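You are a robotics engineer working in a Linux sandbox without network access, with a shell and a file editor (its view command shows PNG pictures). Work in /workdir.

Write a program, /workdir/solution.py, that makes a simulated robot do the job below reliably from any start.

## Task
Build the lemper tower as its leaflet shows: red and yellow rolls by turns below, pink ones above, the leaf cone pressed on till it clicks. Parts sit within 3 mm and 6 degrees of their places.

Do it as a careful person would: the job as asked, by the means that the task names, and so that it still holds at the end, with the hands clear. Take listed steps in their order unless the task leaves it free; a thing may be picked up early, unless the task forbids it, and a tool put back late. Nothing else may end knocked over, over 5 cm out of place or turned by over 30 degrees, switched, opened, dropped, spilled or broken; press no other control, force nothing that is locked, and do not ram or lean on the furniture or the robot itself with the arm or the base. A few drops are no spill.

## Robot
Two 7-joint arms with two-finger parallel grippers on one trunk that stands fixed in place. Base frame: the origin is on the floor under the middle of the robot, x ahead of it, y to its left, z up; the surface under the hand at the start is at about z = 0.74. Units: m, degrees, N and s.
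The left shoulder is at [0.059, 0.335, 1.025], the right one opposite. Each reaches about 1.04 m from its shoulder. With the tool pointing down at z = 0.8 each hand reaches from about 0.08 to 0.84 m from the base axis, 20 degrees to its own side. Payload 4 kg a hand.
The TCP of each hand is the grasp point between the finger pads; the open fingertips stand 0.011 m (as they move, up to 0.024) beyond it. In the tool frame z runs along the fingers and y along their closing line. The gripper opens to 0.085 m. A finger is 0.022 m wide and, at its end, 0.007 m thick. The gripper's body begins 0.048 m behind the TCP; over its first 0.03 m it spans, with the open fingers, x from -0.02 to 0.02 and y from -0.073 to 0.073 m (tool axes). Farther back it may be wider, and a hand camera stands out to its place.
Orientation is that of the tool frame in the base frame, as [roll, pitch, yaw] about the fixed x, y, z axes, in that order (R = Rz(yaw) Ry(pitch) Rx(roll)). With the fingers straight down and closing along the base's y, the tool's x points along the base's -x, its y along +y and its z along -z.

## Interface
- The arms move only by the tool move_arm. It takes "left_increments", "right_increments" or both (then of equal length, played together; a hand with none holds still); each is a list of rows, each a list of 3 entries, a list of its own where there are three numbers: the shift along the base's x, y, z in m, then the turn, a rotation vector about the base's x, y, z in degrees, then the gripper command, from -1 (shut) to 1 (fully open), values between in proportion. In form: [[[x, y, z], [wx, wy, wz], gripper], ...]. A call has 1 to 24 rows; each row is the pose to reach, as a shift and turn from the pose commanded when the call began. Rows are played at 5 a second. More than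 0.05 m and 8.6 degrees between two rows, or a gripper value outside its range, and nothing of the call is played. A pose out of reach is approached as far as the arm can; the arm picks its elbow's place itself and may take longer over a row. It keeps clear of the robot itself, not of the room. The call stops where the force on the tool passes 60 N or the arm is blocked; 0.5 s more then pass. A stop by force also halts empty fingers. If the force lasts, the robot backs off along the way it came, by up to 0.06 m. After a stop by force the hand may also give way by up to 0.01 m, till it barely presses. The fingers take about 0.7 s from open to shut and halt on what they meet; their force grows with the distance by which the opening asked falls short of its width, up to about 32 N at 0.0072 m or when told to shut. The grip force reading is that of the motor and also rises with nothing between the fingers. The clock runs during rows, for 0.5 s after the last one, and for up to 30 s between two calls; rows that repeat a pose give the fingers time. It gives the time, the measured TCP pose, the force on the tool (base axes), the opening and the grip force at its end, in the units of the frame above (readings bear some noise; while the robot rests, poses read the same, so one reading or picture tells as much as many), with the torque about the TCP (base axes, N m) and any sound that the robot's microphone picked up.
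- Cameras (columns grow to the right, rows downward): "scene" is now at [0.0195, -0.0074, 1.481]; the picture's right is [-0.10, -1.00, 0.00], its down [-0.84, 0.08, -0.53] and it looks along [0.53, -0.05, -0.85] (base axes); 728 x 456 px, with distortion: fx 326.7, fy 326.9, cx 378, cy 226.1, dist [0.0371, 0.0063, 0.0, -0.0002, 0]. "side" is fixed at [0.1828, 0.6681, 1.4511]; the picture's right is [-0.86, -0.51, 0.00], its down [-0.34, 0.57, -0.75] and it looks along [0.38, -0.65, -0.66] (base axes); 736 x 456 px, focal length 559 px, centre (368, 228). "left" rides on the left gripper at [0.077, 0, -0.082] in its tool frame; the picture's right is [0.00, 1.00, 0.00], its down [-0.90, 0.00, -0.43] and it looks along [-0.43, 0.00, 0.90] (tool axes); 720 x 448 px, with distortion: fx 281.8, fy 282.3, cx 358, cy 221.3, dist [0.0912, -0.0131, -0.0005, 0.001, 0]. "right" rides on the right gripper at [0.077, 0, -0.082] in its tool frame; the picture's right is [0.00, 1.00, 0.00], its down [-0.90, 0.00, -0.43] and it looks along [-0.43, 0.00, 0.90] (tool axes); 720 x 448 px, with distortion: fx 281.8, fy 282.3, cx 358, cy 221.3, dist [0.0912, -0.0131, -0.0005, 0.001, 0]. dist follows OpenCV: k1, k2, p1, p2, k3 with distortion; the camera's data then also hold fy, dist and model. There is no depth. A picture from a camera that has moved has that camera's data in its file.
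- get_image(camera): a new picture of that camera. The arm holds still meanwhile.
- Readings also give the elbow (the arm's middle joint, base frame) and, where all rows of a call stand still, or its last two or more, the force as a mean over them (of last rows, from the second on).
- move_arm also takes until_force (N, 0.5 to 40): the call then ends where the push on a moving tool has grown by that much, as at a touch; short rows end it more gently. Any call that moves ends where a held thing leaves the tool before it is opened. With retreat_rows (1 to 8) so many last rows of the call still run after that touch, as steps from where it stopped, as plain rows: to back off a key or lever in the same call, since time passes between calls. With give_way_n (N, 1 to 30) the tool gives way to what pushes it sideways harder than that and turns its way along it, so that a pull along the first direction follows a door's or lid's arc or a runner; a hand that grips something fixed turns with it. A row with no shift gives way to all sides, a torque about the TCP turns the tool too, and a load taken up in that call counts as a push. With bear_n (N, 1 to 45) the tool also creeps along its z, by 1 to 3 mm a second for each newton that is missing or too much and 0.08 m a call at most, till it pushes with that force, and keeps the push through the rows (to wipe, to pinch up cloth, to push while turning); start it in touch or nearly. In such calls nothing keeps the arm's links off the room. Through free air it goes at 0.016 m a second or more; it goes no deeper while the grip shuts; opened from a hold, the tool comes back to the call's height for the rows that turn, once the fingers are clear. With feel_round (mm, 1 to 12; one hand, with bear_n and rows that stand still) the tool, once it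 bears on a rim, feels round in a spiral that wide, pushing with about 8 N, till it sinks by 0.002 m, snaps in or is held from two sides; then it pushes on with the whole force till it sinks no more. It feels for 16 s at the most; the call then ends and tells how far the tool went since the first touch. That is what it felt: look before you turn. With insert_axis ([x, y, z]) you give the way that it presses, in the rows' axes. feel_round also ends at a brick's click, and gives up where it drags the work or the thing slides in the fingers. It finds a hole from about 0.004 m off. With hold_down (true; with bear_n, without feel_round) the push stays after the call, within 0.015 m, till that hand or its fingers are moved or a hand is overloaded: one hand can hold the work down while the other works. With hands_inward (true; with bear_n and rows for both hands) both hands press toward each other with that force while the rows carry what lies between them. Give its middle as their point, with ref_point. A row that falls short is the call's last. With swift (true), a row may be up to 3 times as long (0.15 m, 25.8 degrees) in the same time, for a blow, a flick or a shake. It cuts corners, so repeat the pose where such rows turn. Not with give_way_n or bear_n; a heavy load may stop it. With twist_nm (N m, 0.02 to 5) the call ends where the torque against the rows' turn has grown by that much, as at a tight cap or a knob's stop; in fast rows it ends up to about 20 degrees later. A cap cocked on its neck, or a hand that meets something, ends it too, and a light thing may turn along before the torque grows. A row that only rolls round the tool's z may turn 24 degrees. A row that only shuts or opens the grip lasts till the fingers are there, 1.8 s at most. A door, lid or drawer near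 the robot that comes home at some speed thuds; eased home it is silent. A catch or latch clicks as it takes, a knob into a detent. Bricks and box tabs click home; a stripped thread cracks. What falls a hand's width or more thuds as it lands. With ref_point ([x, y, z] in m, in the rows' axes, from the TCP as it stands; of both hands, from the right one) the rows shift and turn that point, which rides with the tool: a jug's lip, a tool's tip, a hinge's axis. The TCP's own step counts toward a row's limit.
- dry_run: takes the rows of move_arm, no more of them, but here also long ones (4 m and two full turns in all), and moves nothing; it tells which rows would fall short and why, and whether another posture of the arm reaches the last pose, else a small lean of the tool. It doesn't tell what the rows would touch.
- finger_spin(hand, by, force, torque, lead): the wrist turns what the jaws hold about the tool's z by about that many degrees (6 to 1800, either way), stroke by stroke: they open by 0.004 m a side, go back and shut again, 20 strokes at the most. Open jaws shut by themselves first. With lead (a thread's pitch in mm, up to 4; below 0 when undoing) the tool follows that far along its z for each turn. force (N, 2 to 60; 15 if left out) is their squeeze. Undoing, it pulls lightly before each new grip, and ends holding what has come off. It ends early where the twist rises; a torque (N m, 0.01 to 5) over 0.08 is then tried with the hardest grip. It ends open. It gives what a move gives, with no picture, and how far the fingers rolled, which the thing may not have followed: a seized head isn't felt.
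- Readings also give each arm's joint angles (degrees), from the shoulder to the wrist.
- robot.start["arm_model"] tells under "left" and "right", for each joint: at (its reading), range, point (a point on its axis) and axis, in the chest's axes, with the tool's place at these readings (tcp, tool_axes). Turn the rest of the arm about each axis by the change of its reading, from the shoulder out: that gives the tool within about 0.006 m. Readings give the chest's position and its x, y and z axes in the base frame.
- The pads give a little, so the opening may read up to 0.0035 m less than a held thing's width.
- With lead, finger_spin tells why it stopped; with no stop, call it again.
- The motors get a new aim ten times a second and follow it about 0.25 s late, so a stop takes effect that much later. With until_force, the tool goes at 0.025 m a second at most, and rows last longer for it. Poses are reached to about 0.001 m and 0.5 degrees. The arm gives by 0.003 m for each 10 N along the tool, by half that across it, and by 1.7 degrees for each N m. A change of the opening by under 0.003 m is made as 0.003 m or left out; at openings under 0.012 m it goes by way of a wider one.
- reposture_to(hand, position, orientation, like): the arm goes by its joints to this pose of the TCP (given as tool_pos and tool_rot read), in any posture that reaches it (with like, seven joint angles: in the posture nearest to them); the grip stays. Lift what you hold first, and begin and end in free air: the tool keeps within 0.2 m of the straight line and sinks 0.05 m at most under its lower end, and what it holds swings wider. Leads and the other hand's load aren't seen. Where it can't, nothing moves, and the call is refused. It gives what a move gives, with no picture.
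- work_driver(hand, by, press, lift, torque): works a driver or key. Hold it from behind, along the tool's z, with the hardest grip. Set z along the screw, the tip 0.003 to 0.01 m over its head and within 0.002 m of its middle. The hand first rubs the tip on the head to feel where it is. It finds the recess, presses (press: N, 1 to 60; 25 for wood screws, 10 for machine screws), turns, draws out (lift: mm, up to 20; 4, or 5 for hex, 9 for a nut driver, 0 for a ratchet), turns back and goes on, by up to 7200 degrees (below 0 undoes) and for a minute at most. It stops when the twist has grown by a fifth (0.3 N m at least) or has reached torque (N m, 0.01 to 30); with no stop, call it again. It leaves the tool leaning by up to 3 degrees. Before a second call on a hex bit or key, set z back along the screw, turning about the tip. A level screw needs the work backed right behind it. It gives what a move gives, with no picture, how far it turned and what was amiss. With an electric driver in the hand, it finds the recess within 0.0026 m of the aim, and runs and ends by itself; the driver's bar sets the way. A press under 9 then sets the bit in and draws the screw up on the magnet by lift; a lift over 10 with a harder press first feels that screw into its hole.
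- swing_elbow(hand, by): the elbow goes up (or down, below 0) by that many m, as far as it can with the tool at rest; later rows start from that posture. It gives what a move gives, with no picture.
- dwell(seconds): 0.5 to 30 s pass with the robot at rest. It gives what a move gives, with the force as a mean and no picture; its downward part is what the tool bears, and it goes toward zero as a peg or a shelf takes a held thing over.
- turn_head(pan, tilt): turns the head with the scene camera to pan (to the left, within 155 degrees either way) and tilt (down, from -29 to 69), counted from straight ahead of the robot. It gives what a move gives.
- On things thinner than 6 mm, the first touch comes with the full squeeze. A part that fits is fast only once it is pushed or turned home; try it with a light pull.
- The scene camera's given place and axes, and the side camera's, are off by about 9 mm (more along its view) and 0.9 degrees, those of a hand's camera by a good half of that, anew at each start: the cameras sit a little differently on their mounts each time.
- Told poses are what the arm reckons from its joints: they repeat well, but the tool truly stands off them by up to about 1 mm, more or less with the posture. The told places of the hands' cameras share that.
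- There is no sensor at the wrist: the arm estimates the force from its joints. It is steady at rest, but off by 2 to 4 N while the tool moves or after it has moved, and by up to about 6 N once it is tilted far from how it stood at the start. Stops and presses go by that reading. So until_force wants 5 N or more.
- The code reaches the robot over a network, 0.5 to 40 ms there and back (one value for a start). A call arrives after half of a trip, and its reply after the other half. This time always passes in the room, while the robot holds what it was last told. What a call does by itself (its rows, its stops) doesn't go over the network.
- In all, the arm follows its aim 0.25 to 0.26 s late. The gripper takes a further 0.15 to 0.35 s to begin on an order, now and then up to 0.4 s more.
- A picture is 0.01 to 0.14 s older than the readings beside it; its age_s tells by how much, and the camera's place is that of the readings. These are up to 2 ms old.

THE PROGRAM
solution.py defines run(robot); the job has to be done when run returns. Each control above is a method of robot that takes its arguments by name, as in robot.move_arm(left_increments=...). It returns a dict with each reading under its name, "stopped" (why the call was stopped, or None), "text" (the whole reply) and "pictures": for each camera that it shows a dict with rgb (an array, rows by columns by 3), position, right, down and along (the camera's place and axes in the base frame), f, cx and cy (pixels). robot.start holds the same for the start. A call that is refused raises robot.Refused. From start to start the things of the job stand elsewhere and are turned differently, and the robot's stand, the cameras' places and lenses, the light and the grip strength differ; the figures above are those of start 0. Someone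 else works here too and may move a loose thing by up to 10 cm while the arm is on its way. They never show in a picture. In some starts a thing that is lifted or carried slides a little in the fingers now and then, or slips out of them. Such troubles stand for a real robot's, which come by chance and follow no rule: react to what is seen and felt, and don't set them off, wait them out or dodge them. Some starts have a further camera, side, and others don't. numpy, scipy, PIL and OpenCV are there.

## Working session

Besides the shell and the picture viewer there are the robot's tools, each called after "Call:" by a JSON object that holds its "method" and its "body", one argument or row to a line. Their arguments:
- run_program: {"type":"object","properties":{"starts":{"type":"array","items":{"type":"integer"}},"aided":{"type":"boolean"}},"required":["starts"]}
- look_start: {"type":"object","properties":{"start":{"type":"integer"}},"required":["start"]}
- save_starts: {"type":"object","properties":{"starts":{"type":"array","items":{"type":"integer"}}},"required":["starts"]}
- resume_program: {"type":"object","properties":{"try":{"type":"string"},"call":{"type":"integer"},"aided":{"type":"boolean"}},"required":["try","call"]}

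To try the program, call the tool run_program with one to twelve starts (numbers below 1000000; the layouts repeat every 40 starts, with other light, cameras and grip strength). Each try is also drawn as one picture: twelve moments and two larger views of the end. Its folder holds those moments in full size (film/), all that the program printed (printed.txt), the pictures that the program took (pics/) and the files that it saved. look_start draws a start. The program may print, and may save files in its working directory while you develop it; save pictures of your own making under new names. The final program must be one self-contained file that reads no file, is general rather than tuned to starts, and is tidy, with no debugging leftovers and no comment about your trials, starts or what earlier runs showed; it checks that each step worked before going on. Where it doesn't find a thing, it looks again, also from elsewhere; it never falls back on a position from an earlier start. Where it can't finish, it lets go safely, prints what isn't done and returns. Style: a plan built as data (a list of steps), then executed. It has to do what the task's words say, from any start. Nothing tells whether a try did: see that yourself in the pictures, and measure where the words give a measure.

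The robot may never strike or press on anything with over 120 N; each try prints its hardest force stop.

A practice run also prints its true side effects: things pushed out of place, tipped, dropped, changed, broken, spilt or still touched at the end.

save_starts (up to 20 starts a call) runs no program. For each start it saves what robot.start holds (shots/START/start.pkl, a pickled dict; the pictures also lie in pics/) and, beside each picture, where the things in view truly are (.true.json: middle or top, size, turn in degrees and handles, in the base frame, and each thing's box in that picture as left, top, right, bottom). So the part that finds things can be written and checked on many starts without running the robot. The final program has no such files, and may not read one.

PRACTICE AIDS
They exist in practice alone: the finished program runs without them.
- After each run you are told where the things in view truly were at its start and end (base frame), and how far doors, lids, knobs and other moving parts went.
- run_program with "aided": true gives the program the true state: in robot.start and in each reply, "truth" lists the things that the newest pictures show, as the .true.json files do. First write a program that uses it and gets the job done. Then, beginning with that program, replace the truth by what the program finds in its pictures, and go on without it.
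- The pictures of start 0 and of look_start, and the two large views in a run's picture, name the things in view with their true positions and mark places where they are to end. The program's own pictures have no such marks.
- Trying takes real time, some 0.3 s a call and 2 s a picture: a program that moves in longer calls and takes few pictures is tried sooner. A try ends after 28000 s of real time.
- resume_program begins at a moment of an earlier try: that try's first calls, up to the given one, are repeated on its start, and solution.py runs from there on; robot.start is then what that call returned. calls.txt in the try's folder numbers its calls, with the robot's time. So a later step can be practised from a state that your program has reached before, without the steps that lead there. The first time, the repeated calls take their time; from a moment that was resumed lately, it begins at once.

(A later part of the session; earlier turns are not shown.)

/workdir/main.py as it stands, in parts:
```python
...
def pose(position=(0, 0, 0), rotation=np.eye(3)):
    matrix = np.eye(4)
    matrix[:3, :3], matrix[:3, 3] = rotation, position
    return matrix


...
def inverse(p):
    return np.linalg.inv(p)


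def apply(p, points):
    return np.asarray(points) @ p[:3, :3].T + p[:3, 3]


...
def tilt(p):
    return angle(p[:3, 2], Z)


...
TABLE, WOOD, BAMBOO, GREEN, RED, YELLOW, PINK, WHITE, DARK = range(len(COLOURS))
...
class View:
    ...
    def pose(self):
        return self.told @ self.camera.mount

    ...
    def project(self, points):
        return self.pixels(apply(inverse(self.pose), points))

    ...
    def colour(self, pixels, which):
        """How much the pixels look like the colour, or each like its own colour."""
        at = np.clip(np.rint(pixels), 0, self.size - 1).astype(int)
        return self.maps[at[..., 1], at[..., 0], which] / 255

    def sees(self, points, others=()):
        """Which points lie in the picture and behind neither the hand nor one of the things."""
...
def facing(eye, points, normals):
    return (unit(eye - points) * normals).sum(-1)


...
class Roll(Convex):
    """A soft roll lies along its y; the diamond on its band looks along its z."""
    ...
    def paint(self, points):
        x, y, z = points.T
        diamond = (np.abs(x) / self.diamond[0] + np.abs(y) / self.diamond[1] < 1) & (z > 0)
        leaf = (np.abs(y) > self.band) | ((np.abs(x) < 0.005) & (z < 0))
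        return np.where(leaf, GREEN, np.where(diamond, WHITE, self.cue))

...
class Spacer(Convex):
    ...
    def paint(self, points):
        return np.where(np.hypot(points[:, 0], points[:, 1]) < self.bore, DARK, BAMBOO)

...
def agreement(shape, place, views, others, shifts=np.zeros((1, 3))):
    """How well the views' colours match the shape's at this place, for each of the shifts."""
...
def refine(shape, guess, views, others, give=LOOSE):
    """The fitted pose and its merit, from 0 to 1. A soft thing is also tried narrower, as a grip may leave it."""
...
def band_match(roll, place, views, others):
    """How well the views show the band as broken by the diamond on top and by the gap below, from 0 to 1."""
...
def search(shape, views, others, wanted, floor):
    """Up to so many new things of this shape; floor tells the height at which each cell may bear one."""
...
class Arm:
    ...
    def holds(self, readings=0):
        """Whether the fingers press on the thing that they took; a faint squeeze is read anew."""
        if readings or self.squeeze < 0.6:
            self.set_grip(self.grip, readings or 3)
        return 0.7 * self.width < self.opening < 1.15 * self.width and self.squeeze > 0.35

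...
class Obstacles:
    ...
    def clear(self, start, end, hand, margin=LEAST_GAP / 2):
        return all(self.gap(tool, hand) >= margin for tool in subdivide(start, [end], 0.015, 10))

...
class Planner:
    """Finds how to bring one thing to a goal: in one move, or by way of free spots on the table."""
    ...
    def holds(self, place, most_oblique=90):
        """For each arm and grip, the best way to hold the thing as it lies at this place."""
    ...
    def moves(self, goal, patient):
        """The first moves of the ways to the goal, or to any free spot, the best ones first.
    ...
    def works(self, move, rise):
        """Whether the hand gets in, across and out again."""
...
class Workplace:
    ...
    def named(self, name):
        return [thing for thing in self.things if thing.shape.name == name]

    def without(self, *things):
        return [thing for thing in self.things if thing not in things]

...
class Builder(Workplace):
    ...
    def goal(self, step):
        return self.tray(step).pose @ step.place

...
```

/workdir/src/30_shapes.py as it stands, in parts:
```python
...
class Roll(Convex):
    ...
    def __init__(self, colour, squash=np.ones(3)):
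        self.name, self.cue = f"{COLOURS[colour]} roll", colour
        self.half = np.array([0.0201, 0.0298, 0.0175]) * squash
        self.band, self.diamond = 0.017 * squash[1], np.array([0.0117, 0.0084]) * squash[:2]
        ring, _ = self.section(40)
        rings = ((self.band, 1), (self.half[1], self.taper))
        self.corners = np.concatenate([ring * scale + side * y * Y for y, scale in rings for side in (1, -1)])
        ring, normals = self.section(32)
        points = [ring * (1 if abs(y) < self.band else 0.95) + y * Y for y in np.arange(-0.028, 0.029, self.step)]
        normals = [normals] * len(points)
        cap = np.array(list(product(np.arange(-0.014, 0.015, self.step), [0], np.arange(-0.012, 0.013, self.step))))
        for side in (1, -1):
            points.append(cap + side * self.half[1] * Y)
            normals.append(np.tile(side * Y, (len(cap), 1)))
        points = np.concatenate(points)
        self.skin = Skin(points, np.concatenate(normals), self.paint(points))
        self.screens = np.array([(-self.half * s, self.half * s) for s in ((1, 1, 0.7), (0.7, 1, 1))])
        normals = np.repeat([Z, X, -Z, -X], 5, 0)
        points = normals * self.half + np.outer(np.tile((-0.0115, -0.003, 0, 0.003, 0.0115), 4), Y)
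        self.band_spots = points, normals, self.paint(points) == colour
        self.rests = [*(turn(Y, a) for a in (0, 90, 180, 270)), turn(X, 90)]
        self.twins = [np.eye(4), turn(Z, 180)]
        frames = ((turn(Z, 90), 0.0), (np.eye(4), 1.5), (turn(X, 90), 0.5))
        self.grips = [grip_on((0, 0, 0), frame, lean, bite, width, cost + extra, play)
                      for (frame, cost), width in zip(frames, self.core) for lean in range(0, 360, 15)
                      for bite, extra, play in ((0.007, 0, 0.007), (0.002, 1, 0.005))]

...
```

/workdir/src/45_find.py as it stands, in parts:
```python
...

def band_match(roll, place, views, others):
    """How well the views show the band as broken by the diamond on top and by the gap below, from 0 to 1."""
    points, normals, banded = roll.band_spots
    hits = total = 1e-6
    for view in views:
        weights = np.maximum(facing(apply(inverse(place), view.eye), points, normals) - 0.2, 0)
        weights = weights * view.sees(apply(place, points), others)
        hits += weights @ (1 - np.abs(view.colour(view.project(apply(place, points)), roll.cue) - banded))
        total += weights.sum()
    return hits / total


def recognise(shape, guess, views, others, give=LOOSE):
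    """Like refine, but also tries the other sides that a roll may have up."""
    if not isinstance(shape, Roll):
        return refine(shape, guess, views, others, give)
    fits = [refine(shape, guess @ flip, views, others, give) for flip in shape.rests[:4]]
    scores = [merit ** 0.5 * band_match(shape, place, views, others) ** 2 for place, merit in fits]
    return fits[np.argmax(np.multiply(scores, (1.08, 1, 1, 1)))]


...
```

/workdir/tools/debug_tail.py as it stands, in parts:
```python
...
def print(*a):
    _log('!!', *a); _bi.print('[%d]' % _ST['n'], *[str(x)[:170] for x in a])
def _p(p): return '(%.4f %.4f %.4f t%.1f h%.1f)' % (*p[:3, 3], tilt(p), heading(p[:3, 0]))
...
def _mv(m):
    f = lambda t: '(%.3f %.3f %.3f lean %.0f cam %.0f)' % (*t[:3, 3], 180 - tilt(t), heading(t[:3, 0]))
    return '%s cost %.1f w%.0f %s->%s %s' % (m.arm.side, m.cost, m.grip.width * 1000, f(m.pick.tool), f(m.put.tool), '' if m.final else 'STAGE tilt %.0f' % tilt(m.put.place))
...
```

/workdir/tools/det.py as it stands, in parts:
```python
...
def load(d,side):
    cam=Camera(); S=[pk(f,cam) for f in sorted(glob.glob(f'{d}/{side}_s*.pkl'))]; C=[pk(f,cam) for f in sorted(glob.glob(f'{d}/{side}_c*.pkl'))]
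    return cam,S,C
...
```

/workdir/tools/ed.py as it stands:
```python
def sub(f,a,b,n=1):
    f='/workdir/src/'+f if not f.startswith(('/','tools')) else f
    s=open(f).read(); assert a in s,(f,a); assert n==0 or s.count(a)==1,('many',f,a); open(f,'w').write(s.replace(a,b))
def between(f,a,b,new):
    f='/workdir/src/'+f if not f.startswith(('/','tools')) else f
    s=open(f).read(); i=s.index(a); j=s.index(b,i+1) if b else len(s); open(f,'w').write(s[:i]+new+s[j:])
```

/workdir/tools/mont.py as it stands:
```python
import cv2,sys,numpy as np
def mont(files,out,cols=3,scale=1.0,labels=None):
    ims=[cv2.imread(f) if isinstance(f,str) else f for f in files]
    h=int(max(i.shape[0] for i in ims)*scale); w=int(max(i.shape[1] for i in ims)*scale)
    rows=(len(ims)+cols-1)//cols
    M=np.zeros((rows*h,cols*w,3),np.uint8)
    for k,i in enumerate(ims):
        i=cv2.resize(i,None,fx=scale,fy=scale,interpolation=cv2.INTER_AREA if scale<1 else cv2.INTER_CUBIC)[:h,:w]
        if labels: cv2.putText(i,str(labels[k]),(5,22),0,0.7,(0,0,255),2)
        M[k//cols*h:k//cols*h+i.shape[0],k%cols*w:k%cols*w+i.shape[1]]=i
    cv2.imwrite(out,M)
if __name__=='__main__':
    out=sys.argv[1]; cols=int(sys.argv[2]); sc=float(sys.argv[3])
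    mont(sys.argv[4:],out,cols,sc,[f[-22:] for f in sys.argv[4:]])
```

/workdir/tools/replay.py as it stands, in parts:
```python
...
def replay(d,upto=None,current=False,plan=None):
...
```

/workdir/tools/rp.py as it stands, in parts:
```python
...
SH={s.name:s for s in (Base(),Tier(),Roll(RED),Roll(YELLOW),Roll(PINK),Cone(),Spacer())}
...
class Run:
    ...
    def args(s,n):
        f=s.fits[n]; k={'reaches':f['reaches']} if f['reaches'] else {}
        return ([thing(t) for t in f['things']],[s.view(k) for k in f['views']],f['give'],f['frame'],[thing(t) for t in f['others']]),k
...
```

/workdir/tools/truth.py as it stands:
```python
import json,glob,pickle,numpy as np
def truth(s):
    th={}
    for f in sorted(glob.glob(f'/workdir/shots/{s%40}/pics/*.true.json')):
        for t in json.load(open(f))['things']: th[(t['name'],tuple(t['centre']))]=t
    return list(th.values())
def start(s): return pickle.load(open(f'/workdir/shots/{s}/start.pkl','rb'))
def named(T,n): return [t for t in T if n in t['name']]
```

```bash
cd /workdir && cat > /tmp/t1.py <<'E'
import sys; sys.path[:0]=['/workdir/tools']
from rp import *
R=Run('033_start55')
for n in (85,87):
    (th,vs,give,fr,ot),k=R.args(n)
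    sh=th[0].shape
    for fl in sh.rests[:4]:
        p,m=refine(sh,th[0].pose@fl,vs,ot,give)
        print(n,round(tilt(p)),round(m,2),round(band_match(sh,p,vs,ot),2),round(float(agreement(sh,p,vs,ot)[0]),2))
    up=th[0].pose if tilt(th[0].pose)<90 else th[0].pose@sh.rests[2]
    for v in vs:
        px=v.project(apply(up,np.array([[0,0,sh.half[2]],[0,.012,sh.half[2]]])))
        print(px, [v.rgb[int(y),int(x)] for x,y in px],[v.maps[int(y),int(x)] for x,y in px], facing(apply(inverse(up),v.eye),np.array([[0,0,sh.half[2]]]),Z))
E
python3 /tmp/t1.py
```

```text
85 1 0.53 0.89 0.7
85 90 0.46 0.0 0.55
85 179 0.54 1.0 0.68
85 90 0.41 0.29 0.52
[[355.163  265.4421]
 [376.8099 265.421 ]] [array([205.2754, 208.7114, 200.855 ], dtype=float32), array([190.5218, 164.1286,  77.8778], dtype=float32)] [array([  0,   0,   0,   0,   0,   0,   0, 255,   0], dtype=uint8), array([ 0,  0,  0,  0,  0, 12,  0,  0,  0], dtype=uint8)] [0.4358]
87 179 0.54 0.96 0.67
87 91 0.4 0.25 0.54
87 1 0.56 0.87 0.72
87 89 0.44 0.03 0.58
[[353.1225 250.7298]
 [372.1391 249.7151]] [array([200.9889, 204.1549, 195.9624], dtype=float32), array([185.9597, 163.183 ,  79.0193], dtype=float32)] [array([  0,   0,   0,   0,   0,   0,   0, 255,   0], dtype=uint8), array([0, 0, 0, 0, 0, 0, 0, 0, 0], dtype=uint8)] [0.7374]
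[[353.6532 267.9278]
 [375.7418 267.9578]] [array([191.6699, 193.7824, 187.7849], dtype=float32), array([177.7114, 153.3435,  74.6994], dtype=float32)] [array([  0,   0,   0,   0,   0,   0,   0, 255,   0], dtype=uint8), array([0, 0, 0, 0, 0, 0, 0, 0, 0], dtype=uint8)] [0.4242]
```

```bash
cd /workdir && cat > tools/sides.py <<'E'
import sys,re,os; sys.path[:0]=['/workdir/tools']
from rp import *
out=[]
for d in sorted(os.listdir('runs')):
    if not re.match(sys.argv[1],d): continue
    R=Run(d); true=[]; last=None
    for l in open(f'runs/{d}/log.txt'):
        m=re.search(r'TRUE (\w+) party roll \[(.*)\] yaw (\S+) tilt (\S+)',l)
        if m: true.append((m[1],np.array(eval('['+m[2]+']')),float(m[4])))
        m=re.search(r'fit#(\d+) \w+ roll',l)
        if m: last=int(m[1])
        m=re.search(r'recognise (\w+) roll \((\S+) (\S+) (\S+) t.*merit (\S+)',l)
        if m and float(m[5])>.3:
            p=np.array([float(m[k]) for k in (2,3,4)])
            c=[t for t in true if t[0]==m[1] and np.linalg.norm(t[1]-p)<.008]
            if not c: continue
            (th,vs,give,fr,ot),_=R.args(last); sh=SH[th[0].shape.name]
            rows=[]
            for fl in sh.rests[:4]:
                pl,me=refine(sh,th[0].pose@fl,vs,ot,give)
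                pts,nr,_=sh.band_spots
                W=[];C=[]
                for v in vs:
                    W.append(facing(apply(inverse(pl),v.eye),pts,nr)*v.sees(apply(pl,pts),ot))
                    at=np.clip(np.rint(v.project(apply(pl,pts))),0,v.size-1).astype(int)
                    C.append(v.maps[at[:,1],at[:,0]]/255)
                rows.append((tilt(pl),me,np.array(W),np.array(C)))
            out.append((d,last,sh.cue,c[-1][2],rows))
    R._v.clear()
pickle.dump(out,open(sys.argv[2],'wb')); print(len(out))
E
(python3 tools/sides.py '03[12]_' view/sides_a.pkl & python3 tools/sides.py '033_' view/sides_b.pkl; wait)
```

```text
246
249
```

```bash
cd /workdir && grep -E "choose|!!|TRUE leaf|TRUE tower|TRUE .*base" runs/033_start49/log.txt | awk -F'[][ ]' '$2>=300' | cut -c1-190 | head -60; cat src/50_arm.py | sed -n 1,120p
```

```text
[306 p80] choose == pink roll left cost 1.7 w38 (0.581 0.289 0.782 lean 1 cam 1)->(0.538 -0.043 0.859 lean 0 cam -124) 
[328 p85] choose == cone right cost 17.2 w40 (0.565 -0.407 0.781 lean 2 cam 41)->(0.570 -0.236 0.782 lean 3 cam -30) STAGE tilt 108
[337 p86] TRUE leaf cone [0.551, -0.424, 0.792] yaw -96.0 tilt 108
[339 p87] TRUE leaf cone [0.553, -0.225, 0.834] yaw -158.0 tilt 103
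[341 p88] TRUE leaf cone [0.552, -0.226, 0.798] yaw -158.0 tilt 103
[343 p89] TRUE leaf cone [0.551, -0.224, 0.793] yaw -164.0 tilt 106
[344 p89] TRUE leaf cone [0.551, -0.224, 0.762] yaw -164.0 tilt 106
[348 p90] choose == cone right cost 15.2 w40 (0.569 -0.235 0.782 lean 4 cam -30)->(0.535 -0.508 0.773 lean 3 cam -90) STAGE tilt 108
[355 p91] TRUE leaf cone [0.55, -0.223, 0.792] yaw -167.0 tilt 108
[357 p92] TRUE leaf cone [0.537, -0.485, 0.829] yaw 138.0 tilt 106
[359 p93] TRUE leaf cone [0.537, -0.485, 0.784] yaw 137.0 tilt 106
[362 p94] TRUE leaf cone [0.538, -0.485, 0.753] yaw 136.0 tilt 106
[366 p95] choose == cone right cost 15.3 w40 (0.536 -0.506 0.772 lean 4 cam -91)->(0.570 -0.579 0.773 lean 3 cam 30) STAGE tilt 108
[373 p96] TRUE leaf cone [0.537, -0.484, 0.783] yaw 127.0 tilt 110
[375 p97] TRUE leaf cone [0.533, -0.53, 0.831] yaw -173.0 tilt 107
[376 p97] TRUE leaf cone [0.549, -0.59, 0.83] yaw -105.0 tilt 106
[378 p98] TRUE leaf cone [0.549, -0.589, 0.784] yaw -105.0 tilt 106
[380 p99] TRUE leaf cone [0.551, -0.589, 0.788] yaw -100.0 tilt 103
[381 p99] TRUE leaf cone [0.551, -0.589, 0.756] yaw -100.0 tilt 103
[382 p99] TRUE leaf cone [0.55, -0.589, 0.753] yaw -109.0 tilt 108
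[385 p100] choose == cone right cost 15.3 w40 (0.568 -0.580 0.772 lean 4 cam 30)->(0.555 -0.643 0.773 lean 3 cam -90) STAGE tilt 108
[392 p101] TRUE leaf cone [0.55, -0.59, 0.783] yaw -107.0 tilt 108
[394 p102] TRUE leaf cone [0.543, -0.601, 0.839] yaw -156.0 tilt 104
[395 p102] TRUE leaf cone [0.557, -0.624, 0.838] yaw 145.0 tilt 102
[397 p103] TRUE leaf cone [0.557, -0.625, 0.792] yaw 145.0 tilt 102
[400 p104] TRUE leaf cone [0.557, -0.624, 0.761] yaw 145.0 tilt 102
[401 p104] TRUE leaf cone [0.557, -0.622, 0.753] yaw 131.0 tilt 108
[404 p105] choose == cone right cost 15.2 w40 (0.556 -0.642 0.772 lean 4 cam -91)->(0.535 -0.508 0.773 lean 3 cam -90) STAGE tilt 108
[411 p106] TRUE leaf cone [0.556, -0.621, 0.783] yaw 130.0 tilt 108
[413 p107] TRUE leaf cone [0.536, -0.486, 0.83] yaw 134.0 tilt 106
[415 p108] TRUE leaf cone [0.536, -0.485, 0.784] yaw 135.0 tilt 106
[417 p109] TRUE leaf cone [0.537, -0.488, 0.838] yaw 143.0 tilt 102
[419 p110] TRUE leaf cone [0.537, -0.488, 0.793] yaw 143.0 tilt 102
[421 p111] TRUE leaf cone [0.537, -0.487, 0.791] yaw 146.0 tilt 100
[422 p111] TRUE leaf cone [0.536, -0.487, 0.759] yaw 147.0 tilt 100
[423 p111] TRUE leaf cone [0.536, -0.48, 0.753] yaw 132.0 tilt 108
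[431 p114] choose == cone right cost 15.2 w40 (0.535 -0.505 0.772 lean 2 cam -90)->(0.570 -0.584 0.773 lean 3 cam 30) STAGE tilt 108
[442 p118] choose == cone right cost 15.2 w40 (0.535 -0.504 0.772 lean 0 cam 91)->(0.570 -0.584 0.773 lean 3 cam -150) STAGE tilt 108
[449 p119] TRUE leaf cone [0.536, -0.48, 0.783] yaw 135.0 tilt 108
[451 p120] TRUE leaf cone [0.575, -0.557, 0.833] yaw 17.0 tilt 105
[452 p120] TRUE leaf cone [0.549, -0.597, 0.83] yaw -110.0 tilt 112
[454 p121] TRUE leaf cone [0.549, -0.597, 0.784] yaw -110.0 tilt 112
[457 p122] TRUE leaf cone [0.55, -0.596, 0.755] yaw -110.0 tilt 112
[458 p122] TRUE leaf cone [0.548, -0.597, 0.753] yaw -108.0 tilt 108
[461 p123] choose == cone right cost 15.2 w40 (0.569 -0.584 0.772 lean 4 cam 30)->(0.555 -0.643 0.773 lean 3 cam -90) STAGE tilt 108
[472 p127] choose == cone right cost 15.2 w40 (0.568 -0.585 0.772 lean 1 cam -150)->(0.555 -0.643 0.773 lean 3 cam 90) STAGE tilt 108
[479 p128] TRUE leaf cone [0.548, -0.596, 0.783] yaw -108.0 tilt 108
[481 p129] TRUE leaf cone [0.566, -0.692, 0.753] yaw -141.0 tilt 108
[484 p129] !! Trouble: the right arm was stopped: stopped in row 13 (right hand): the held thing left the tool; the commanded pose is now the measured one.
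[495 p132] choose == cone right cost 15.2 w40 (0.556 -0.669 0.773 lean 2 cam 110)->(0.535 -0.508 0.773 lean 3 cam -90) STAGE tilt 108
[508 p136] choose == cone right cost 15.2 w40 (0.557 -0.670 0.773 lean 3 cam -70)->(0.535 -0.508 0.773 lean 3 cam 90) STAGE tilt 108
[515 p137] TRUE leaf cone [0.565, -0.692, 0.783] yaw -142.0 tilt 108
[517 p138] TRUE leaf cone [0.57, -0.594, 0.834] yaw -70.0 tilt 106
[518 p138] TRUE leaf cone [0.535, -0.484, 0.83] yaw 22.0 tilt 112
[520 p139] TRUE leaf cone [0.534, -0.484, 0.785] yaw 22.0 tilt 112
[523 p140] TRUE leaf cone [0.535, -0.483, 0.755] yaw 21.0 tilt 111
[524 p140] TRUE leaf cone [0.535, -0.483, 0.753] yaw 18.0 tilt 108
[527 p141] choose == cone right cost 15.2 w40 (0.535 -0.508 0.772 lean 4 cam -89)->(0.550 -0.513 0.773 lean 3 cam -90) STAGE tilt 108
[535 p142] TRUE leaf cone [0.534, -0.483, 0.783] yaw 18.0 tilt 108
[537 p143] TRUE leaf cone [0.551, -0.492, 0.836] yaw 10.0 tilt 101
# -------------------------------------------------------------------------------------- arms

LENS = np.array([0.077, 0, -0.082])
GAZE = np.array([-0.4315, 0, 0.9021])
SWIVELS = np.arange(-45, 76, 10.0)
OPEN, OVERSHOOT, HUB = 0.085, 0.0048, (0.44, 0.36, 1.13)


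def between(start, end, share):
    step = turn(rotvec(start, end), share)[:3, :3]
    return pose(start[:3, 3] + share * (end[:3, 3] - start[:3, 3]), step @ start[:3, :3])


def crossings(start, end):
    """Two rows of poses on the straight line from pose to pose: the tool rolls one way round, or the other."""
    a, b = start[:3, 2], end[:3, 2]
    lean = unit(np.cross(a, b)) * angle(a, b)
    roll = heading((inverse(turn(lean, 1) @ start) @ end)[:3, 0])
    for total in (roll, roll - np.copysign(360, roll)):
        shares = np.linspace(0, 1, 2 + int(max(distance(start, end) / 0.015, (abs(total) + angle(a, b)) / 6)))
        yield [pose(start[:3, 3] + s * (end[:3, 3] - start[:3, 3]),
                    (turn(lean, s) @ start @ turn(Z, s * total))[:3, :3]) for s in shares]


def subdivide(start, waypoints, step, degrees):
    """Poses along the straight legs through the waypoints, no farther apart than step and degrees."""
    poses = []
    for end in waypoints:
        count = int(np.ceil(max(distance(start, end) / step, swing(start, end) / degrees, 0.01)))
        poses += [between(start, end, k / count) for k in range(1, count + 1)]
        start = end
    return poses


def zyz(matrices):
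    """The z, y, z angles of rotations, with a positive middle one."""
    m = matrices
    return np.degrees(np.stack([np.arctan2(m[:, 1, 2], m[:, 0, 2]), np.arccos(np.clip(m[:, 2, 2], -1, 1)),
                                np.arctan2(m[:, 2, 1], -m[:, 2, 0])], 1))


class Kinematics:
    """One arm's joints: which postures reach a pose, and how a straight move changes them."""

    def __init__(self, start, side):
        model = start["arm_model"][side]
        chest = pose(start["chest position"], np.array(start["chest axes"]).T)
        self.rest, self.limits = np.array(model["at"]), np.array(model["range"])
        self.points = apply(chest, model["point"])
        self.axes = unit(np.array(model["axis"]) @ chest[:3, :3].T)
        self.tool = chest @ pose(model["tcp"], np.array(model["tool_axes"]).T)
        self.outward = 1 if side == "left" else -1
        tool, points, axes = self.forward(np.zeros(7))
        self.shoulder = np.r_[points[0, :2], points[1, 2]]
        self.upper, self.fore, self.hand = np.diff([points[1, 2], points[3, 2], points[5, 2], tool[2, 3]])
        self.signs = np.sign(axes.sum(1))
        self.upright = tool[:3, :3]

    def forward(self, joints):
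        """The tool's pose, and the joints' points and axes."""
        chain, points, axes = np.eye(4), [], []
        for point, axis, change in zip(self.points, self.axes, joints - self.rest):
            points.append(chain[:3, :3] @ point + chain[:3, 3])
            axes.append(chain[:3, :3] @ axis)
            link = turn(axis, change)
            link[:3, 3] = point - link[:3, :3] @ point
            chain = chain @ link
        return chain @ self.tool, np.array(points), np.array(axes)

    def postures(self, tool):
        """Near enough, the joints for this pose at each of the elbow's swivels; none if too far."""
        line = tool[:3, 3] - self.hand * tool[:3, 2] - self.shoulder
        span = np.linalg.norm(line)
        cosine = (self.upper ** 2 + span ** 2 - self.fore ** 2) / (2 * self.upper * span)
        if cosine >= 1:
            return np.zeros((0, 7))
        out = unit(np.cross(Z, line))
        swivel = np.radians(SWIVELS)[:, None] * self.outward
        lift = np.cos(swivel) * np.cross(line / span, out) + np.sin(swivel) * out
        upper = cosine * line / span + np.sqrt(1 - cosine ** 2) * lift
        fore = unit(line - self.upper * upper)
        hinge = unit(np.cross(upper, fore)) * self.signs[3]
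        first, second = (np.stack([np.cross(hinge, link), hinge, link], -1) for link in (upper, fore))
        bend = np.degrees(np.arccos((upper * fore).sum(1))) * self.signs[3]
        shoulder, wrist = zyz(first), zyz(second.transpose(0, 2, 1) @ tool[:3, :3] @ self.upright.T)
        for angles, sign in ((shoulder, self.signs[1]), (wrist, self.signs[5])):
            if sign < 0:
                angles[:] = angles * (1, -1, 1) + (180, 0, 180)
        return wrap(np.c_[shoulder, bend, wrist] * self.signs)

    def strain(self, joints):
        """How awkward postures are: about 1 is fine, 10 or more will not do."""
        margin = np.minimum(joints - self.limits[:, 0], self.limits[:, 1] - joints)
        near_limit = (np.maximum(0, 1 - margin / [30, 30, 30, 22, 30, 18, 25]) ** 2).sum(-1)
        low_elbow = np.maximum(0, np.abs(joints[..., 1]) - 65) / 20
        wrist_in_line = np.maximum(0, 1 - np.abs(joints[..., 5]) / 25)
        askew = (joints[..., 2] + 30) / 75
        return 16 * near_limit + low_elbow ** 2 + 12 * wrist_in_line ** 2 + askew ** 2

    def ease(self, tool):
        """The least strain with which the pose is reached."""
        return float(self.strain(self.postures(tool)).min(initial=np.inf))

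    def best_posture(self, tool):
        postures = self.postures(tool)
        return postures[np.argmin(self.strain(postures))]

    def follow(self, joints, waypoints):
        """The worst strain and the last posture of a straight move through the waypoints."""
        joints, worst = np.array(joints, float), 0.0
        tool, points, axes = self.forward(joints)
        for aim in subdivide(tool, waypoints, 0.06, 15):
            for _ in range(6):
                gap = np.r_[aim[:3, 3] - tool[:3, 3], 0.3 * np.radians(rotvec(tool, aim))]
                if np.abs(gap).max() < 0.001:
                    break
                slopes = np.r_[np.cross(axes, tool[:3, 3] - points).T, 0.3 * axes.T]
                joints += np.degrees(slopes.T @ np.linalg.solve(slopes @ slopes.T + 2e-5 * np.eye(6), gap))
                tool, points, axes = self.forward(joints)
            else:
```

```bash
cd /workdir && cat > /tmp/t2.py <<'E'
import sys; sys.path[:0]=['/workdir/tools']
from dev import *
D=pickle.load(open('view/sides_a.pkl','rb'))+pickle.load(open('view/sides_b.pkl','rb'))
r=Roll(RED); pts,nr,banded=r.band_spots; paint=r.paint(pts)
dia,gap=paint==WHITE,paint==GREEN
def old(W,C,cue):
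    w=np.maximum(W-.2,0); return ((w*(1-np.abs(C[...,cue]-banded))).sum()+1e-6)/(w.sum()+1e-6)
def new(W,C,cue):
    w=np.maximum(W-.2,0)
    band=np.maximum(C[...,cue],0)
    m=np.where(banded,np.maximum(band,.6*(1-C[...,WHITE])*(1-C[...,GREEN])),(1-band)*(1-np.where(dia,C[...,GREEN],C[...,WHITE])))
    return ((w*m).sum()+1e-6)/(w.sum()+1e-6)
def new2(W,C,cue):
    w=np.maximum(W-.2,0)
    band=C[...,cue]
    m=np.where(banded,band,(1-band)*(1-np.where(dia,C[...,GREEN],C[...,WHITE])))
    return ((w*m).sum()+1e-6)/(w.sum()+1e-6)
def new3(W,C,cue):
    w=np.maximum(W-.2,0)
    own=np.where(banded,C[...,cue],np.where(dia,C[...,WHITE],C[...,GREEN]))
    best=C[...,[cue,WHITE,GREEN]].max(-1)
    m=1-(best-own)
    return ((w*m).sum()+1e-6)/(w.sum()+1e-6)
def new4(W,C,cue):
    w=np.maximum(W-.2,0)
    own=np.where(banded,C[...,cue],np.where(dia,C[...,WHITE],C[...,GREEN]))
    best=C[...,[cue,WHITE,GREEN]].max(-1)
    m=1-(best-own)-.3*(1-best)*(banded)
    return ((w*m).sum()+1e-6)/(w.sum()+1e-6)
for f in (old,new,new2,new3,new4):
    marg=[]
    for d,n,cue,t,rows in D:
        s=np.array([me**.5*f(W,C,cue)**2 for tl,me,W,C in rows]); ok=np.array([abs(tl-t)<45 for tl,me,W,C in rows])
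        if not ok.any(): continue
        b=s[ok].max(); marg.append((b/np.sort(s[~ok])[-1],d,n,t,cue))
    marg.sort(); print(f.__name__,len(marg),'wrong',sum(m[0]<1 for m in marg),'<1.1',sum(m[0]<1.1 for m in marg),'<1.3',sum(m[0]<1.3 for m in marg)); print('   ',[(round(m[0],2),m[1][2:].replace('start',''),m[2],int(m[3]),m[4]) for m in marg[:12]])
E
python3 /tmp/t2.py
```

```text
Traceback (most recent call last):
  File "/tmp/t2.py", line 35, in <module>
    b=s[ok].max(); marg.append((b/np.sort(s[~ok])[-1],d,n,t,cue))
                                  ~~~~~~~~~~~~~~~^^^^
IndexError: index -1 is out of bounds for axis 0 with size 0
```

```bash
cd /workdir && sed -i 's/if not ok.any(): continue/if not ok.any() or ok.all(): continue/' /tmp/t2.py && python3 /tmp/t2.py
```

```text
old 493 wrong 21 <1.1 26 <1.3 29
    [(np.float64(0.63), '3_55', 201, 0, 5), (np.float64(0.75), '3_55', 158, 0, 5), (np.float64(0.76), '3_55', 195, 0, 5), (np.float64(0.76), '3_55', 171, 0, 5), (np.float64(0.76), '2_38', 50, 0, 5), (np.float64(0.76), '3_55', 220, 2, 5), (np.float64(0.77), '3_55', 100, 0, 5), (np.float64(0.77), '3_55', 127, 0, 5), (np.float64(0.77), '3_55', 156, 0, 5), (np.float64(0.77), '3_55', 113, 0, 5), (np.float64(0.77), '3_55', 141, 0, 5), (np.float64(0.78), '3_55', 86, 0, 5)]
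new 493 wrong 0 <1.1 1 <1.3 1
    [(np.float64(1.01), '1_4', 42, 180, 4), (np.float64(1.32), '3_55', 141, 0, 5), (np.float64(1.32), '3_55', 86, 0, 5), (np.float64(1.33), '3_55', 127, 0, 5), (np.float64(1.33), '3_55', 156, 0, 5), (np.float64(1.34), '3_55', 113, 0, 5), (np.float64(1.34), '3_55', 100, 0, 5), (np.float64(1.34), '3_55', 169, 0, 5), (np.float64(1.35), '3_55', 220, 2, 5), (np.float64(1.36), '3_55', 195, 0, 5), (np.float64(1.36), '3_55', 182, 0, 5), (np.float64(1.68), '3_55', 158, 0, 5)]
new2 493 wrong 0 <1.1 1 <1.3 12
    [(np.float64(1.01), '1_4', 42, 180, 4), (np.float64(1.13), '3_55', 141, 0, 5), (np.float64(1.14), '3_55', 127, 0, 5), (np.float64(1.14), '3_55', 156, 0, 5), (np.float64(1.14), '3_55', 86, 0, 5), (np.float64(1.15), '3_55', 100, 0, 5), (np.float64(1.15), '3_55', 113, 0, 5), (np.float64(1.17), '3_55', 169, 0, 5), (np.float64(1.17), '3_55', 182, 0, 5), (np.float64(1.18), '3_55', 195, 0, 5), (np.float64(1.18), '3_55', 220, 2, 5), (np.float64(1.23), '3_55', 201, 0, 5)]
new3 493 wrong 0 <1.1 1 <1.3 1
    [(np.float64(1.01), '1_4', 42, 180, 4), (np.float64(1.45), '3_55', 141, 0, 5), (np.float64(1.45), '3_55', 220, 2, 5), (np.float64(1.46), '3_55', 86, 0, 5), (np.float64(1.46), '3_55', 195, 0, 5), (np.float64(1.46), '3_55', 127, 0, 5), (np.float64(1.46), '3_55', 156, 0, 5), (np.float64(1.48), '3_55', 113, 0, 5), (np.float64(1.48), '3_55', 100, 0, 5), (np.float64(1.48), '3_55', 169, 0, 5), (np.float64(1.5), '3_55', 182, 0, 5), (np.float64(1.73), '1_7', 103, 1, 6)]
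new4 493 wrong 0 <1.1 1 <1.3 1
    [(np.float64(1.01), '1_4', 42, 180, 4), (np.float64(1.35), '3_55', 141, 0, 5), (np.float64(1.36), '3_55', 86, 0, 5), (np.float64(1.36), '3_55', 127, 0, 5), (np.float64(1.36), '3_55', 156, 0, 5), (np.float64(1.37), '3_55', 100, 0, 5), (np.float64(1.38), '3_55', 113, 0, 5), (np.float64(1.38), '3_55', 220, 2, 5), (np.float64(1.38), '3_55', 169, 0, 5), (np.float64(1.38), '3_55', 195, 0, 5), (np.float64(1.4), '3_55', 182, 0, 5), (np.float64(1.77), '3_55', 158, 0, 5)]
```

```bash
cd /workdir && ls runs/033_start49 | head -20; ls tools; sed -n 185,235p src/30_shapes.py; grep -n "def obliqueness" -A8 src/*.py
```

```text
calls.txt
film
film.png
log.txt
pics
printed.txt
rec.pkl
solution.py
bias.py
cam.py
debug_tail.py
det.py
dev.py
dims1.py
dims2.py
dims3.py
ed.py
explore_lib.py
grips.py
griptest.py
griptest2.py
griptest3.py
griptest4.py
gshow.sh
gstat.py
held.py
kin.py
kymo.py
lg.sh
maps.py
mkgrip.sh
mont.py
replay.py
rp.py
sides.py
simplan.py
summ.py
t1.py
t2.py
t_push.py
t_retreat.py
t_route.py
t_survey.py
truth.py

    def paint(self, points):
        return np.where(np.hypot(points[:, 0], points[:, 1]) < self.bore, DARK, BAMBOO)

    def marks(self, eye):
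        out = spokes(32)
        for side in (1, -1):
            z = side * self.length / 2
            points = out * self.radius + z * Z
            yield bore_edges(eye, self.bore, z, side)
            yield edges(points, np.cross(Z, out), out, BAMBOO,
                        keep=(facing(eye, points, side * Z) > 0.3) & (facing(eye, points, out) > 0.1))


class Cone(Convex):
    """The leaf cone stands on its gold collar, its tip along its z."""
    name, count, cue, levels, size, period = "cone", 1, GREEN, (0.024,), 0.08, 360
    radius, collar, leaf, length, bore = 0.0194, 0.0183, 0.0202, 0.075, 0.0063

    def __init__(self):
        profile = [(self.radius, 0), (self.leaf, self.collar), (0.0005, self.length)]
        self.corners = np.concatenate([spokes(48) * r + z * Z for r, z in profile])
        points, normals = lathe([(0, 0), *profile], self.step)
        self.skin = Skin(points, normals, self.paint(points))
        self.screens = np.array([((-r, -r, 0), (r, r, z)) for r, z in ((0.017, 0.027), (0.009, 0.05), (0.003, 0.07))])
        self.rests = [np.eye(4), turn(Y, 108), turn(Y, 90)]
        self.twins = [turn(Z, a) for a in range(0, 360, 30)]
        self.grips = [grip_on(z * Z, np.eye(4), side * lean, bite, 2 * self.leaf, cost)
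                      for side in (1, -1) for lean in (35, 45, 55, 65, 75, 90, 105, 120)
                      for z, bite, cost in ((0.013, 0.010, 0), (0.014, 0.004, 0.7))]

    def paint(self, points):
        gold = np.where(np.hypot(points[:, 0], points[:, 1]) < self.bore, DARK, YELLOW)
        return np.where(points[:, 2] < self.collar - 1e-5, gold, GREEN)

    def marks(self, eye):
        out = spokes(48)
        points = out * self.leaf + self.collar * Z
        yield edges(points, np.cross(Z, out), -Z, GREEN, YELLOW, facing(eye, points, out) > 0.3)
        yield bore_edges(eye, self.bore, 0, -1)


class Tray:
    """A round tray with fenced pockets about a post. Its first pocket lies along its x."""
    count, cue, levels, step, blob, scan = 1, BAMBOO, (0.013,), 0.004, 0.045, (0.036, 0.003, 3)
    soft, round, steady, sure, leeway = False, False, 1, 0.5, 2.5
    wall, half_width, half_length = 0.0032, 0.02265, 0.03355

    def __init__(self):
        x0, x1, y = self.reach - self.half_length, self.reach + self.half_length, self.half_width
        long, short = np.arange(x0 + 0.005, x1 - 0.005, self.step), np.arange(-0.016, 0.0161, self.step)
src/50_arm.py:252:def obliqueness(tool):
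src/50_arm.py-253-    """How far the hand's camera looks from straight down."""
src/50_arm.py-254-    return angle(tool[:3, :3] @ GAZE, -Z)
src/50_arm.py-255-
src/50_arm.py-256-
src/50_arm.py-257-def gaze_at(point, yaw, pitch, away):
src/50_arm.py-258-    """The tool's pose for a look at the point from that far away; at pitch 25 it is straight down."""
src/50_arm.py-259-    tool = turn(Z, yaw) @ turn(Y, pitch) @ DOWN
src/50_arm.py-260-    return shifted(tool, point - tool[:3, :3] @ (LENS + away * GAZE))
```

```bash
cd /workdir && cat tools/replay.py; cat tools/simplan.py | head -60; python3 - <<'E'
import sys; sys.path[:0]=['/workdir/tools']
from ed import *
between('45_find.py','def band_match','def recognise','''def band_match(roll, place, views, others):
    """How well the views show the band as broken by the diamond on top and by the gap below, from 0 to 1."""
    points, normals = roll.band_spots
    misses, total = 0.0, 1e-6
    for view in views:
        weights = np.maximum(facing(apply(inverse(place), view.eye), points, normals) - 0.2, 0)
        weights = weights * view.sees(apply(place, points), others)
        pixels = view.project(apply(place, points))
        strongest = np.max([view.colour(pixels, colour) for colour in (roll.cue, WHITE, GREEN)], 0)
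        misses += weights @ (strongest - view.colour(pixels, roll.paint(points)))
        total += weights.sum()
    return 1 - misses / total


''')
sub('30_shapes.py','self.band_spots = points, normals, self.paint(points) == colour','self.band_spots = points, normals')
E
cat tools/ed.py; grep -n "def band_match" -A20 src/45_find.py
```

```text
"""Re-runs a Builder on the recorded replies of a try, up to a call; gives the Builder's state."""
import sys,glob,pickle,cv2,types,numpy as np
class End(BaseException): pass
def replay(d,upto=None,current=False,plan=None):
    d=f'/workdir/runs/{d}'; r=pickle.load(open(d+'/rec.pkl','rb')); start,rec=r[:2]
    files=[f for f in sorted(glob.glob(d+'/pics/*.png'),key=lambda f:int(f.split('/')[-1].split('_')[0])) if '/000_' not in f]
    M=types.ModuleType('old'); sys.modules['old']=M
    src=open('/workdir/main.py' if current else d+'/solution.py').read()
    exec(compile(src,'old','exec'),M.__dict__)
    class Rob:
        class Refused(Exception): pass
        def __init__(s): s.start=start; s.n=0; s.p=0
        def __getattr__(s,name):
            def call(**kw):
                if s.n>=(upto or len(rec)): raise End
                n,k,rep=rec[s.n]; s.n+=1
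                if n!=name: print('DIVERGED at',s.n,n,name); raise End
                if n=='get_image':
                    rep=dict(rep,pictures={c:dict(v,rgb=cv2.imread(files[s.p])[...,::-1]) for c,v in rep['pictures'].items()}); s.p+=1
                return rep
            return call
    B=M.Builder(Rob(),plan(M) if plan else M.make_plan())
    try: B.build()
    except End: pass
    return M,B
# offline: plan the whole job on true layouts with a synthetic terrain
from det import *
from types import SimpleNamespace as NS
SH={s.name:s for s in [Base(),Tier(),Roll(RED),Roll(YELLOW),Roll(PINK),Cone(),Spacer()]}
def world(d):
    things,ter=pickle.load(open(d+'/found.pkl','rb'))
    return [Thing(SH[t.shape.name],t.pose) for t in things],ter
def desc(m): 
    f=lambda t:'(%.2f %.2f lean %.0f cam %.0f)'%(*t[:2,3],180-tilt(t),heading(t[:3,0]))
    return '%s %.1f w%.0f %s->%s %s'%(m.arm.side[0],m.cost,m.grip.width*1000,f(m.pick.tool),f(m.put.tool),'' if m.final else 'STAGE tilt %.0f'%tilt(m.put.place))
if __name__=='__main__':
  for d in sys.argv[1:]:
    s=int(d.split('start')[1]); things,ter=world(d); rob=NS(start=start(s)); arms=[Arm(rob,'left'),Arm(rob,'right')]
    base,tier=things[:2]; B=base.pose; top=B[2,3]+.134
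    Tp=B@pose((0,0,.0128+.058))
    steps=[('red roll',B@base.shape.seat(k)) for k in (1,3,5)]+[('yellow roll',B@base.shape.seat(k)) for k in (0,2,4)]+[('spacer',B@pose((0,0,.0128+.029))),('upper tier',Tp)]+[('pink roll',Tp@tier.shape.seat(k)) for k in range(3)]+[('cone',Tp@pose((0,0,.048)))]
    done=[]; print('==',s)
    for name,goal in steps:
        for att in range(4):
            t0=time.time(); best=None
            for th in [t for t in things if t.shape.name==name and t not in done]:
                pl=Planner(arms,ter,th,[t for t in things if t is not th]); n=0
                rise=0.03 if 'roll' in name else top+.012-apply(goal,th.shape.corners)[:,2].min()
                for m in pl.moves(goal):
                    n+=1
                    if pl.works(m,rise if m.final else .03):
                        if best is None or m.cost<best[1].cost: best=(th,m,n)
                        break
                if best and best[1].final: break
            if not best: print('  ',name,'NO PLAN'); break
            th,m,n=best; print('  ',name,desc(m),'n%d %.1fs'%(n,time.time()-t0)); th.pose=m.put.place; arms.sort(key=lambda a:a is not m.arm)
            if m.final: done.append(th); break
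def sub(f,a,b,n=1):
    f='/workdir/src/'+f if not f.startswith(('/','tools')) else f
    s=open(f).read(); assert a in s,(f,a); assert n==0 or s.count(a)==1,('many',f,a); open(f,'w').write(s.replace(a,b))
def between(f,a,b,new):
    f='/workdir/src/'+f if not f.startswith(('/','tools')) else f
    s=open(f).read(); i=s.index(a); j=s.index(b,i+1) if b else len(s); open(f,'w').write(s[:i]+new+s[j:])
60:def band_match(roll, place, views, others):
61-    """How well the views show the band as broken by the diamond on top and by the gap below, from 0 to 1."""
62-    points, normals = roll.band_spots
63-    misses, total = 0.0, 1e-6
64-    for view in views:
65-        weights = np.maximum(facing(apply(inverse(place), view.eye), points, normals) - 0.2, 0)
66-        weights = weights * view.sees(apply(place, points), others)
67-        pixels = view.project(apply(place, points))
68-        strongest = np.max([view.colour(pixels, colour) for colour in (roll.cue, WHITE, GREEN)], 0)
69-        misses += weights @ (strongest - view.colour(pixels, roll.paint(points)))
70-        total += weights.sum()
71-    return 1 - misses / total
72-
73-
74-def recognise(shape, guess, views, others, give=LOOSE):
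75-    """Like refine, but also tries the other sides that a roll may have up."""
76-    if not isinstance(shape, Roll):
77-        return refine(shape, guess, views, others, give)
78-    fits = [refine(shape, guess @ flip, views, others, give) for flip in shape.rests[:4]]
79-    scores = [merit ** 0.5 * band_match(shape, place, views, others) ** 2 for place, merit in fits]
80-    return fits[np.argmax(np.multiply(scores, (1.08, 1, 1, 1)))]
```

```bash
cd /workdir && cat > /tmp/t3.py <<'E'
import sys; sys.path[:0]=['/workdir/tools']
from replay import *
import time
M,B=replay('033_start49',347+1)
cone=B.named('cone')[0]; print(M._p(cone.pose))
pickle.dump(([(t.shape.name,t.pose,t.on and t.on.shape.name) for t in B.things],B.terrain.__dict__,[(a.side,a.joints,a.aim) for a in B.arms]),open('/tmp/s49.pkl','wb'))
step=B.plan[-1]; goal=B.goal(step)
P=M.Planner(B.arms,B.terrain,cone,B.without(cone))
here,there=P.holds(cone.pose),P.holds(goal,47)
print('here',[(k[0].side,k[1],round(h.cost,1),round(180-M.tilt(h.tool))) for k,h in here.items()])
print('there',[(k[0].side,k[1],round(h.cost,1),round(180-M.tilt(h.tool))) for k,h in there.items()])
for pat in (False,True):
    ms=P.moves(goal,pat)
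    for m in ms[:25]: print(pat,M._mv(m),P.works(m,step.rise if m.final else .03))
E
time python3 /tmp/t3.py
```

```text
(0.5801 -0.2418 0.7739 t109.4 h-30.4)
here [('right', 18, np.float64(6.3), 64), ('left', 18, np.float64(5.2), 64), ('right', 19, np.float64(7.1), 64), ('left', 19, np.float64(5.6), 64), ('right', 20, np.float64(4.7), 54), ('left', 20, np.float64(4.2), 54), ('right', 21, np.float64(5.3), 54), ('left', 21, np.float64(4.5), 54), ('right', 22, np.float64(2.6), 44), ('left', 22, np.float64(3.5), 44), ('right', 23, np.float64(2.8), 44), ('left', 23, np.float64(3.7), 44), ('right', 24, np.float64(1.7), 34), ('left', 24, np.float64(2.7), 34), ('right', 25, np.float64(2.0), 34), ('left', 25, np.float64(3.0), 34), ('right', 26, np.float64(0.8), 19), ('left', 26, np.float64(1.8), 19), ('right', 27, np.float64(1.2), 19), ('left', 27, np.float64(2.2), 19), ('right', 28, np.float64(0.3), 4), ('right', 29, np.float64(0.8), 4), ('right', 30, np.float64(0.5), 11), ('right', 31, np.float64(1.0), 11), ('right', 6, np.float64(3.9), 44), ('left', 6, np.float64(4.9), 44), ('right', 7, np.float64(4.1), 44), ('left', 7, np.float64(5.1), 44), ('right', 8, np.float64(2.7), 34), ('left', 8, np.float64(3.7), 34), ('right', 9, np.float64(3.0), 34), ('left', 9, np.float64(4.0), 34), ('right', 10, np.float64(1.2), 19), ('left', 10, np.float64(2.2), 19), ('right', 11, np.float64(1.6), 19), ('left', 11, np.float64(2.6), 19), ('right', 12, np.float64(0.3), 4), ('right', 13, np.float64(0.8), 4), ('right', 14, np.float64(0.4), 11), ('right', 15, np.float64(0.9), 11)]
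there [('left', 0, np.float64(2.6), 35), ('left', 1, np.float64(3.0), 35), ('left', 2, np.float64(3.6), 45), ('left', 3, np.float64(3.7), 45), ('left', 4, np.float64(4.2), 55), ('left', 5, np.float64(4.5), 55), ('left', 6, np.float64(5.1), 65), ('left', 7, np.float64(5.6), 65), ('right', 0, np.float64(1.6), 35), ('right', 1, np.float64(2.0), 35), ('right', 2, np.float64(2.5), 45), ('right', 3, np.float64(2.7), 45), ('right', 4, np.float64(3.2), 55), ('right', 5, np.float64(3.5), 55), ('right', 6, np.float64(4.1), 65), ('right', 7, np.float64(4.6), 65)]
False right cost 7.9 w40 (0.562 -0.231 0.778 lean 44 cam 150)->(0.554 -0.006 0.885 lean 65 cam -4)  False
False right cost 8.7 w40 (0.558 -0.229 0.782 lean 44 cam 150)->(0.548 -0.006 0.889 lean 65 cam -4)  False
False left cost 9.9 w40 (0.562 -0.231 0.778 lean 44 cam 150)->(0.554 -0.006 0.885 lean 65 cam -4)  False
True left cost 10.7 w40 (0.558 -0.229 0.782 lean 44 cam 150)->(0.548 -0.006 0.889 lean 65 cam -4)  False
True right cost 15.2 w40 (0.569 -0.235 0.782 lean 4 cam -30)->(0.535 -0.508 0.773 lean 3 cam -90) STAGE tilt 108 True
True right cost 15.2 w40 (0.569 -0.235 0.782 lean 4 cam 150)->(0.535 -0.508 0.773 lean 3 cam 90) STAGE tilt 108 True
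True right cost 15.2 w40 (0.569 -0.235 0.782 lean 4 cam -30)->(0.546 -0.505 0.773 lean 3 cam -60) STAGE tilt 108 True
True right cost 15.2 w40 (0.569 -0.235 0.782 lean 4 cam 150)->(0.546 -0.505 0.773 lean 3 cam 120) STAGE tilt 108 True
True right cost 15.2 w40 (0.569 -0.235 0.782 lean 4 cam -30)->(0.550 -0.202 0.782 lean 3 cam 90) STAGE tilt 108 True
True right cost 15.2 w40 (0.569 -0.235 0.782 lean 4 cam 150)->(0.550 -0.202 0.782 lean 3 cam -90) STAGE tilt 108 True
True right cost 15.2 w40 (0.569 -0.235 0.782 lean 4 cam -30)->(0.524 -0.505 0.773 lean 3 cam -120) STAGE tilt 108 True
True right cost 15.2 w40 (0.569 -0.235 0.782 lean 4 cam 150)->(0.524 -0.505 0.773 lean 3 cam 60) STAGE tilt 108 True
True right cost 15.2 w40 (0.569 -0.235 0.782 lean 4 cam -30)->(0.535 -0.462 0.773 lean 3 cam 90) STAGE tilt 108 True
True right cost 15.2 w40 (0.569 -0.235 0.782 lean 4 cam 150)->(0.535 -0.462 0.773 lean 3 cam -90) STAGE tilt 108 True
True right cost 15.2 w40 (0.569 -0.235 0.782 lean 4 cam -30)->(0.570 -0.236 0.782 lean 3 cam -30) STAGE tilt 108 True
True right cost 15.2 w40 (0.569 -0.235 0.782 lean 4 cam 150)->(0.570 -0.236 0.782 lean 3 cam 150) STAGE tilt 108 True
True right cost 15.2 w40 (0.569 -0.235 0.782 lean 4 cam -30)->(0.539 -0.205 0.782 lean 3 cam 120) STAGE tilt 108 True
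True right cost 15.2 w40 (0.569 -0.235 0.782 lean 4 cam 150)->(0.539 -0.205 0.782 lean 3 cam -60) STAGE tilt 108 True
True right cost 15.2 w40 (0.569 -0.235 0.782 lean 4 cam -30)->(0.469 -0.355 0.782 lean 3 cam -120) STAGE tilt 108 True
True right cost 15.2 w40 (0.569 -0.235 0.782 lean 4 cam 150)->(0.469 -0.355 0.782 lean 3 cam 60) STAGE tilt 108 True
True right cost 15.2 w40 (0.569 -0.235 0.782 lean 4 cam -30)->(0.469 -0.315 0.782 lean 3 cam 120) STAGE tilt 108 True
True right cost 15.2 w40 (0.569 -0.235 0.782 lean 4 cam 150)->(0.469 -0.315 0.782 lean 3 cam -60) STAGE tilt 108 True
True right cost 15.2 w40 (0.569 -0.235 0.782 lean 4 cam -30)->(0.480 -0.312 0.782 lean 3 cam 90) STAGE tilt 108 True
True right cost 15.2 w40 (0.569 -0.235 0.782 lean 4 cam 150)->(0.480 -0.312 0.782 lean 3 cam -90) STAGE tilt 108 True
True right cost 15.2 w40 (0.569 -0.235 0.782 lean 4 cam -30)->(0.480 -0.358 0.782 lean 3 cam -90) STAGE tilt 108 True
True right cost 15.2 w40 (0.569 -0.235 0.782 lean 4 cam 150)->(0.480 -0.358 0.782 lean 3 cam 90) STAGE tilt 108 True
True right cost 15.2 w40 (0.569 -0.235 0.782 lean 4 cam 150)->(0.460 -0.346 0.782 lean 3 cam 30) STAGE tilt 108 True
True right cost 15.2 w40 (0.569 -0.235 0.782 lean 4 cam -30)->(0.460 -0.324 0.782 lean 3 cam 150) STAGE tilt 108 True
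real	0m57.920s
user	0m59.134s
sys	0m0.399s
```

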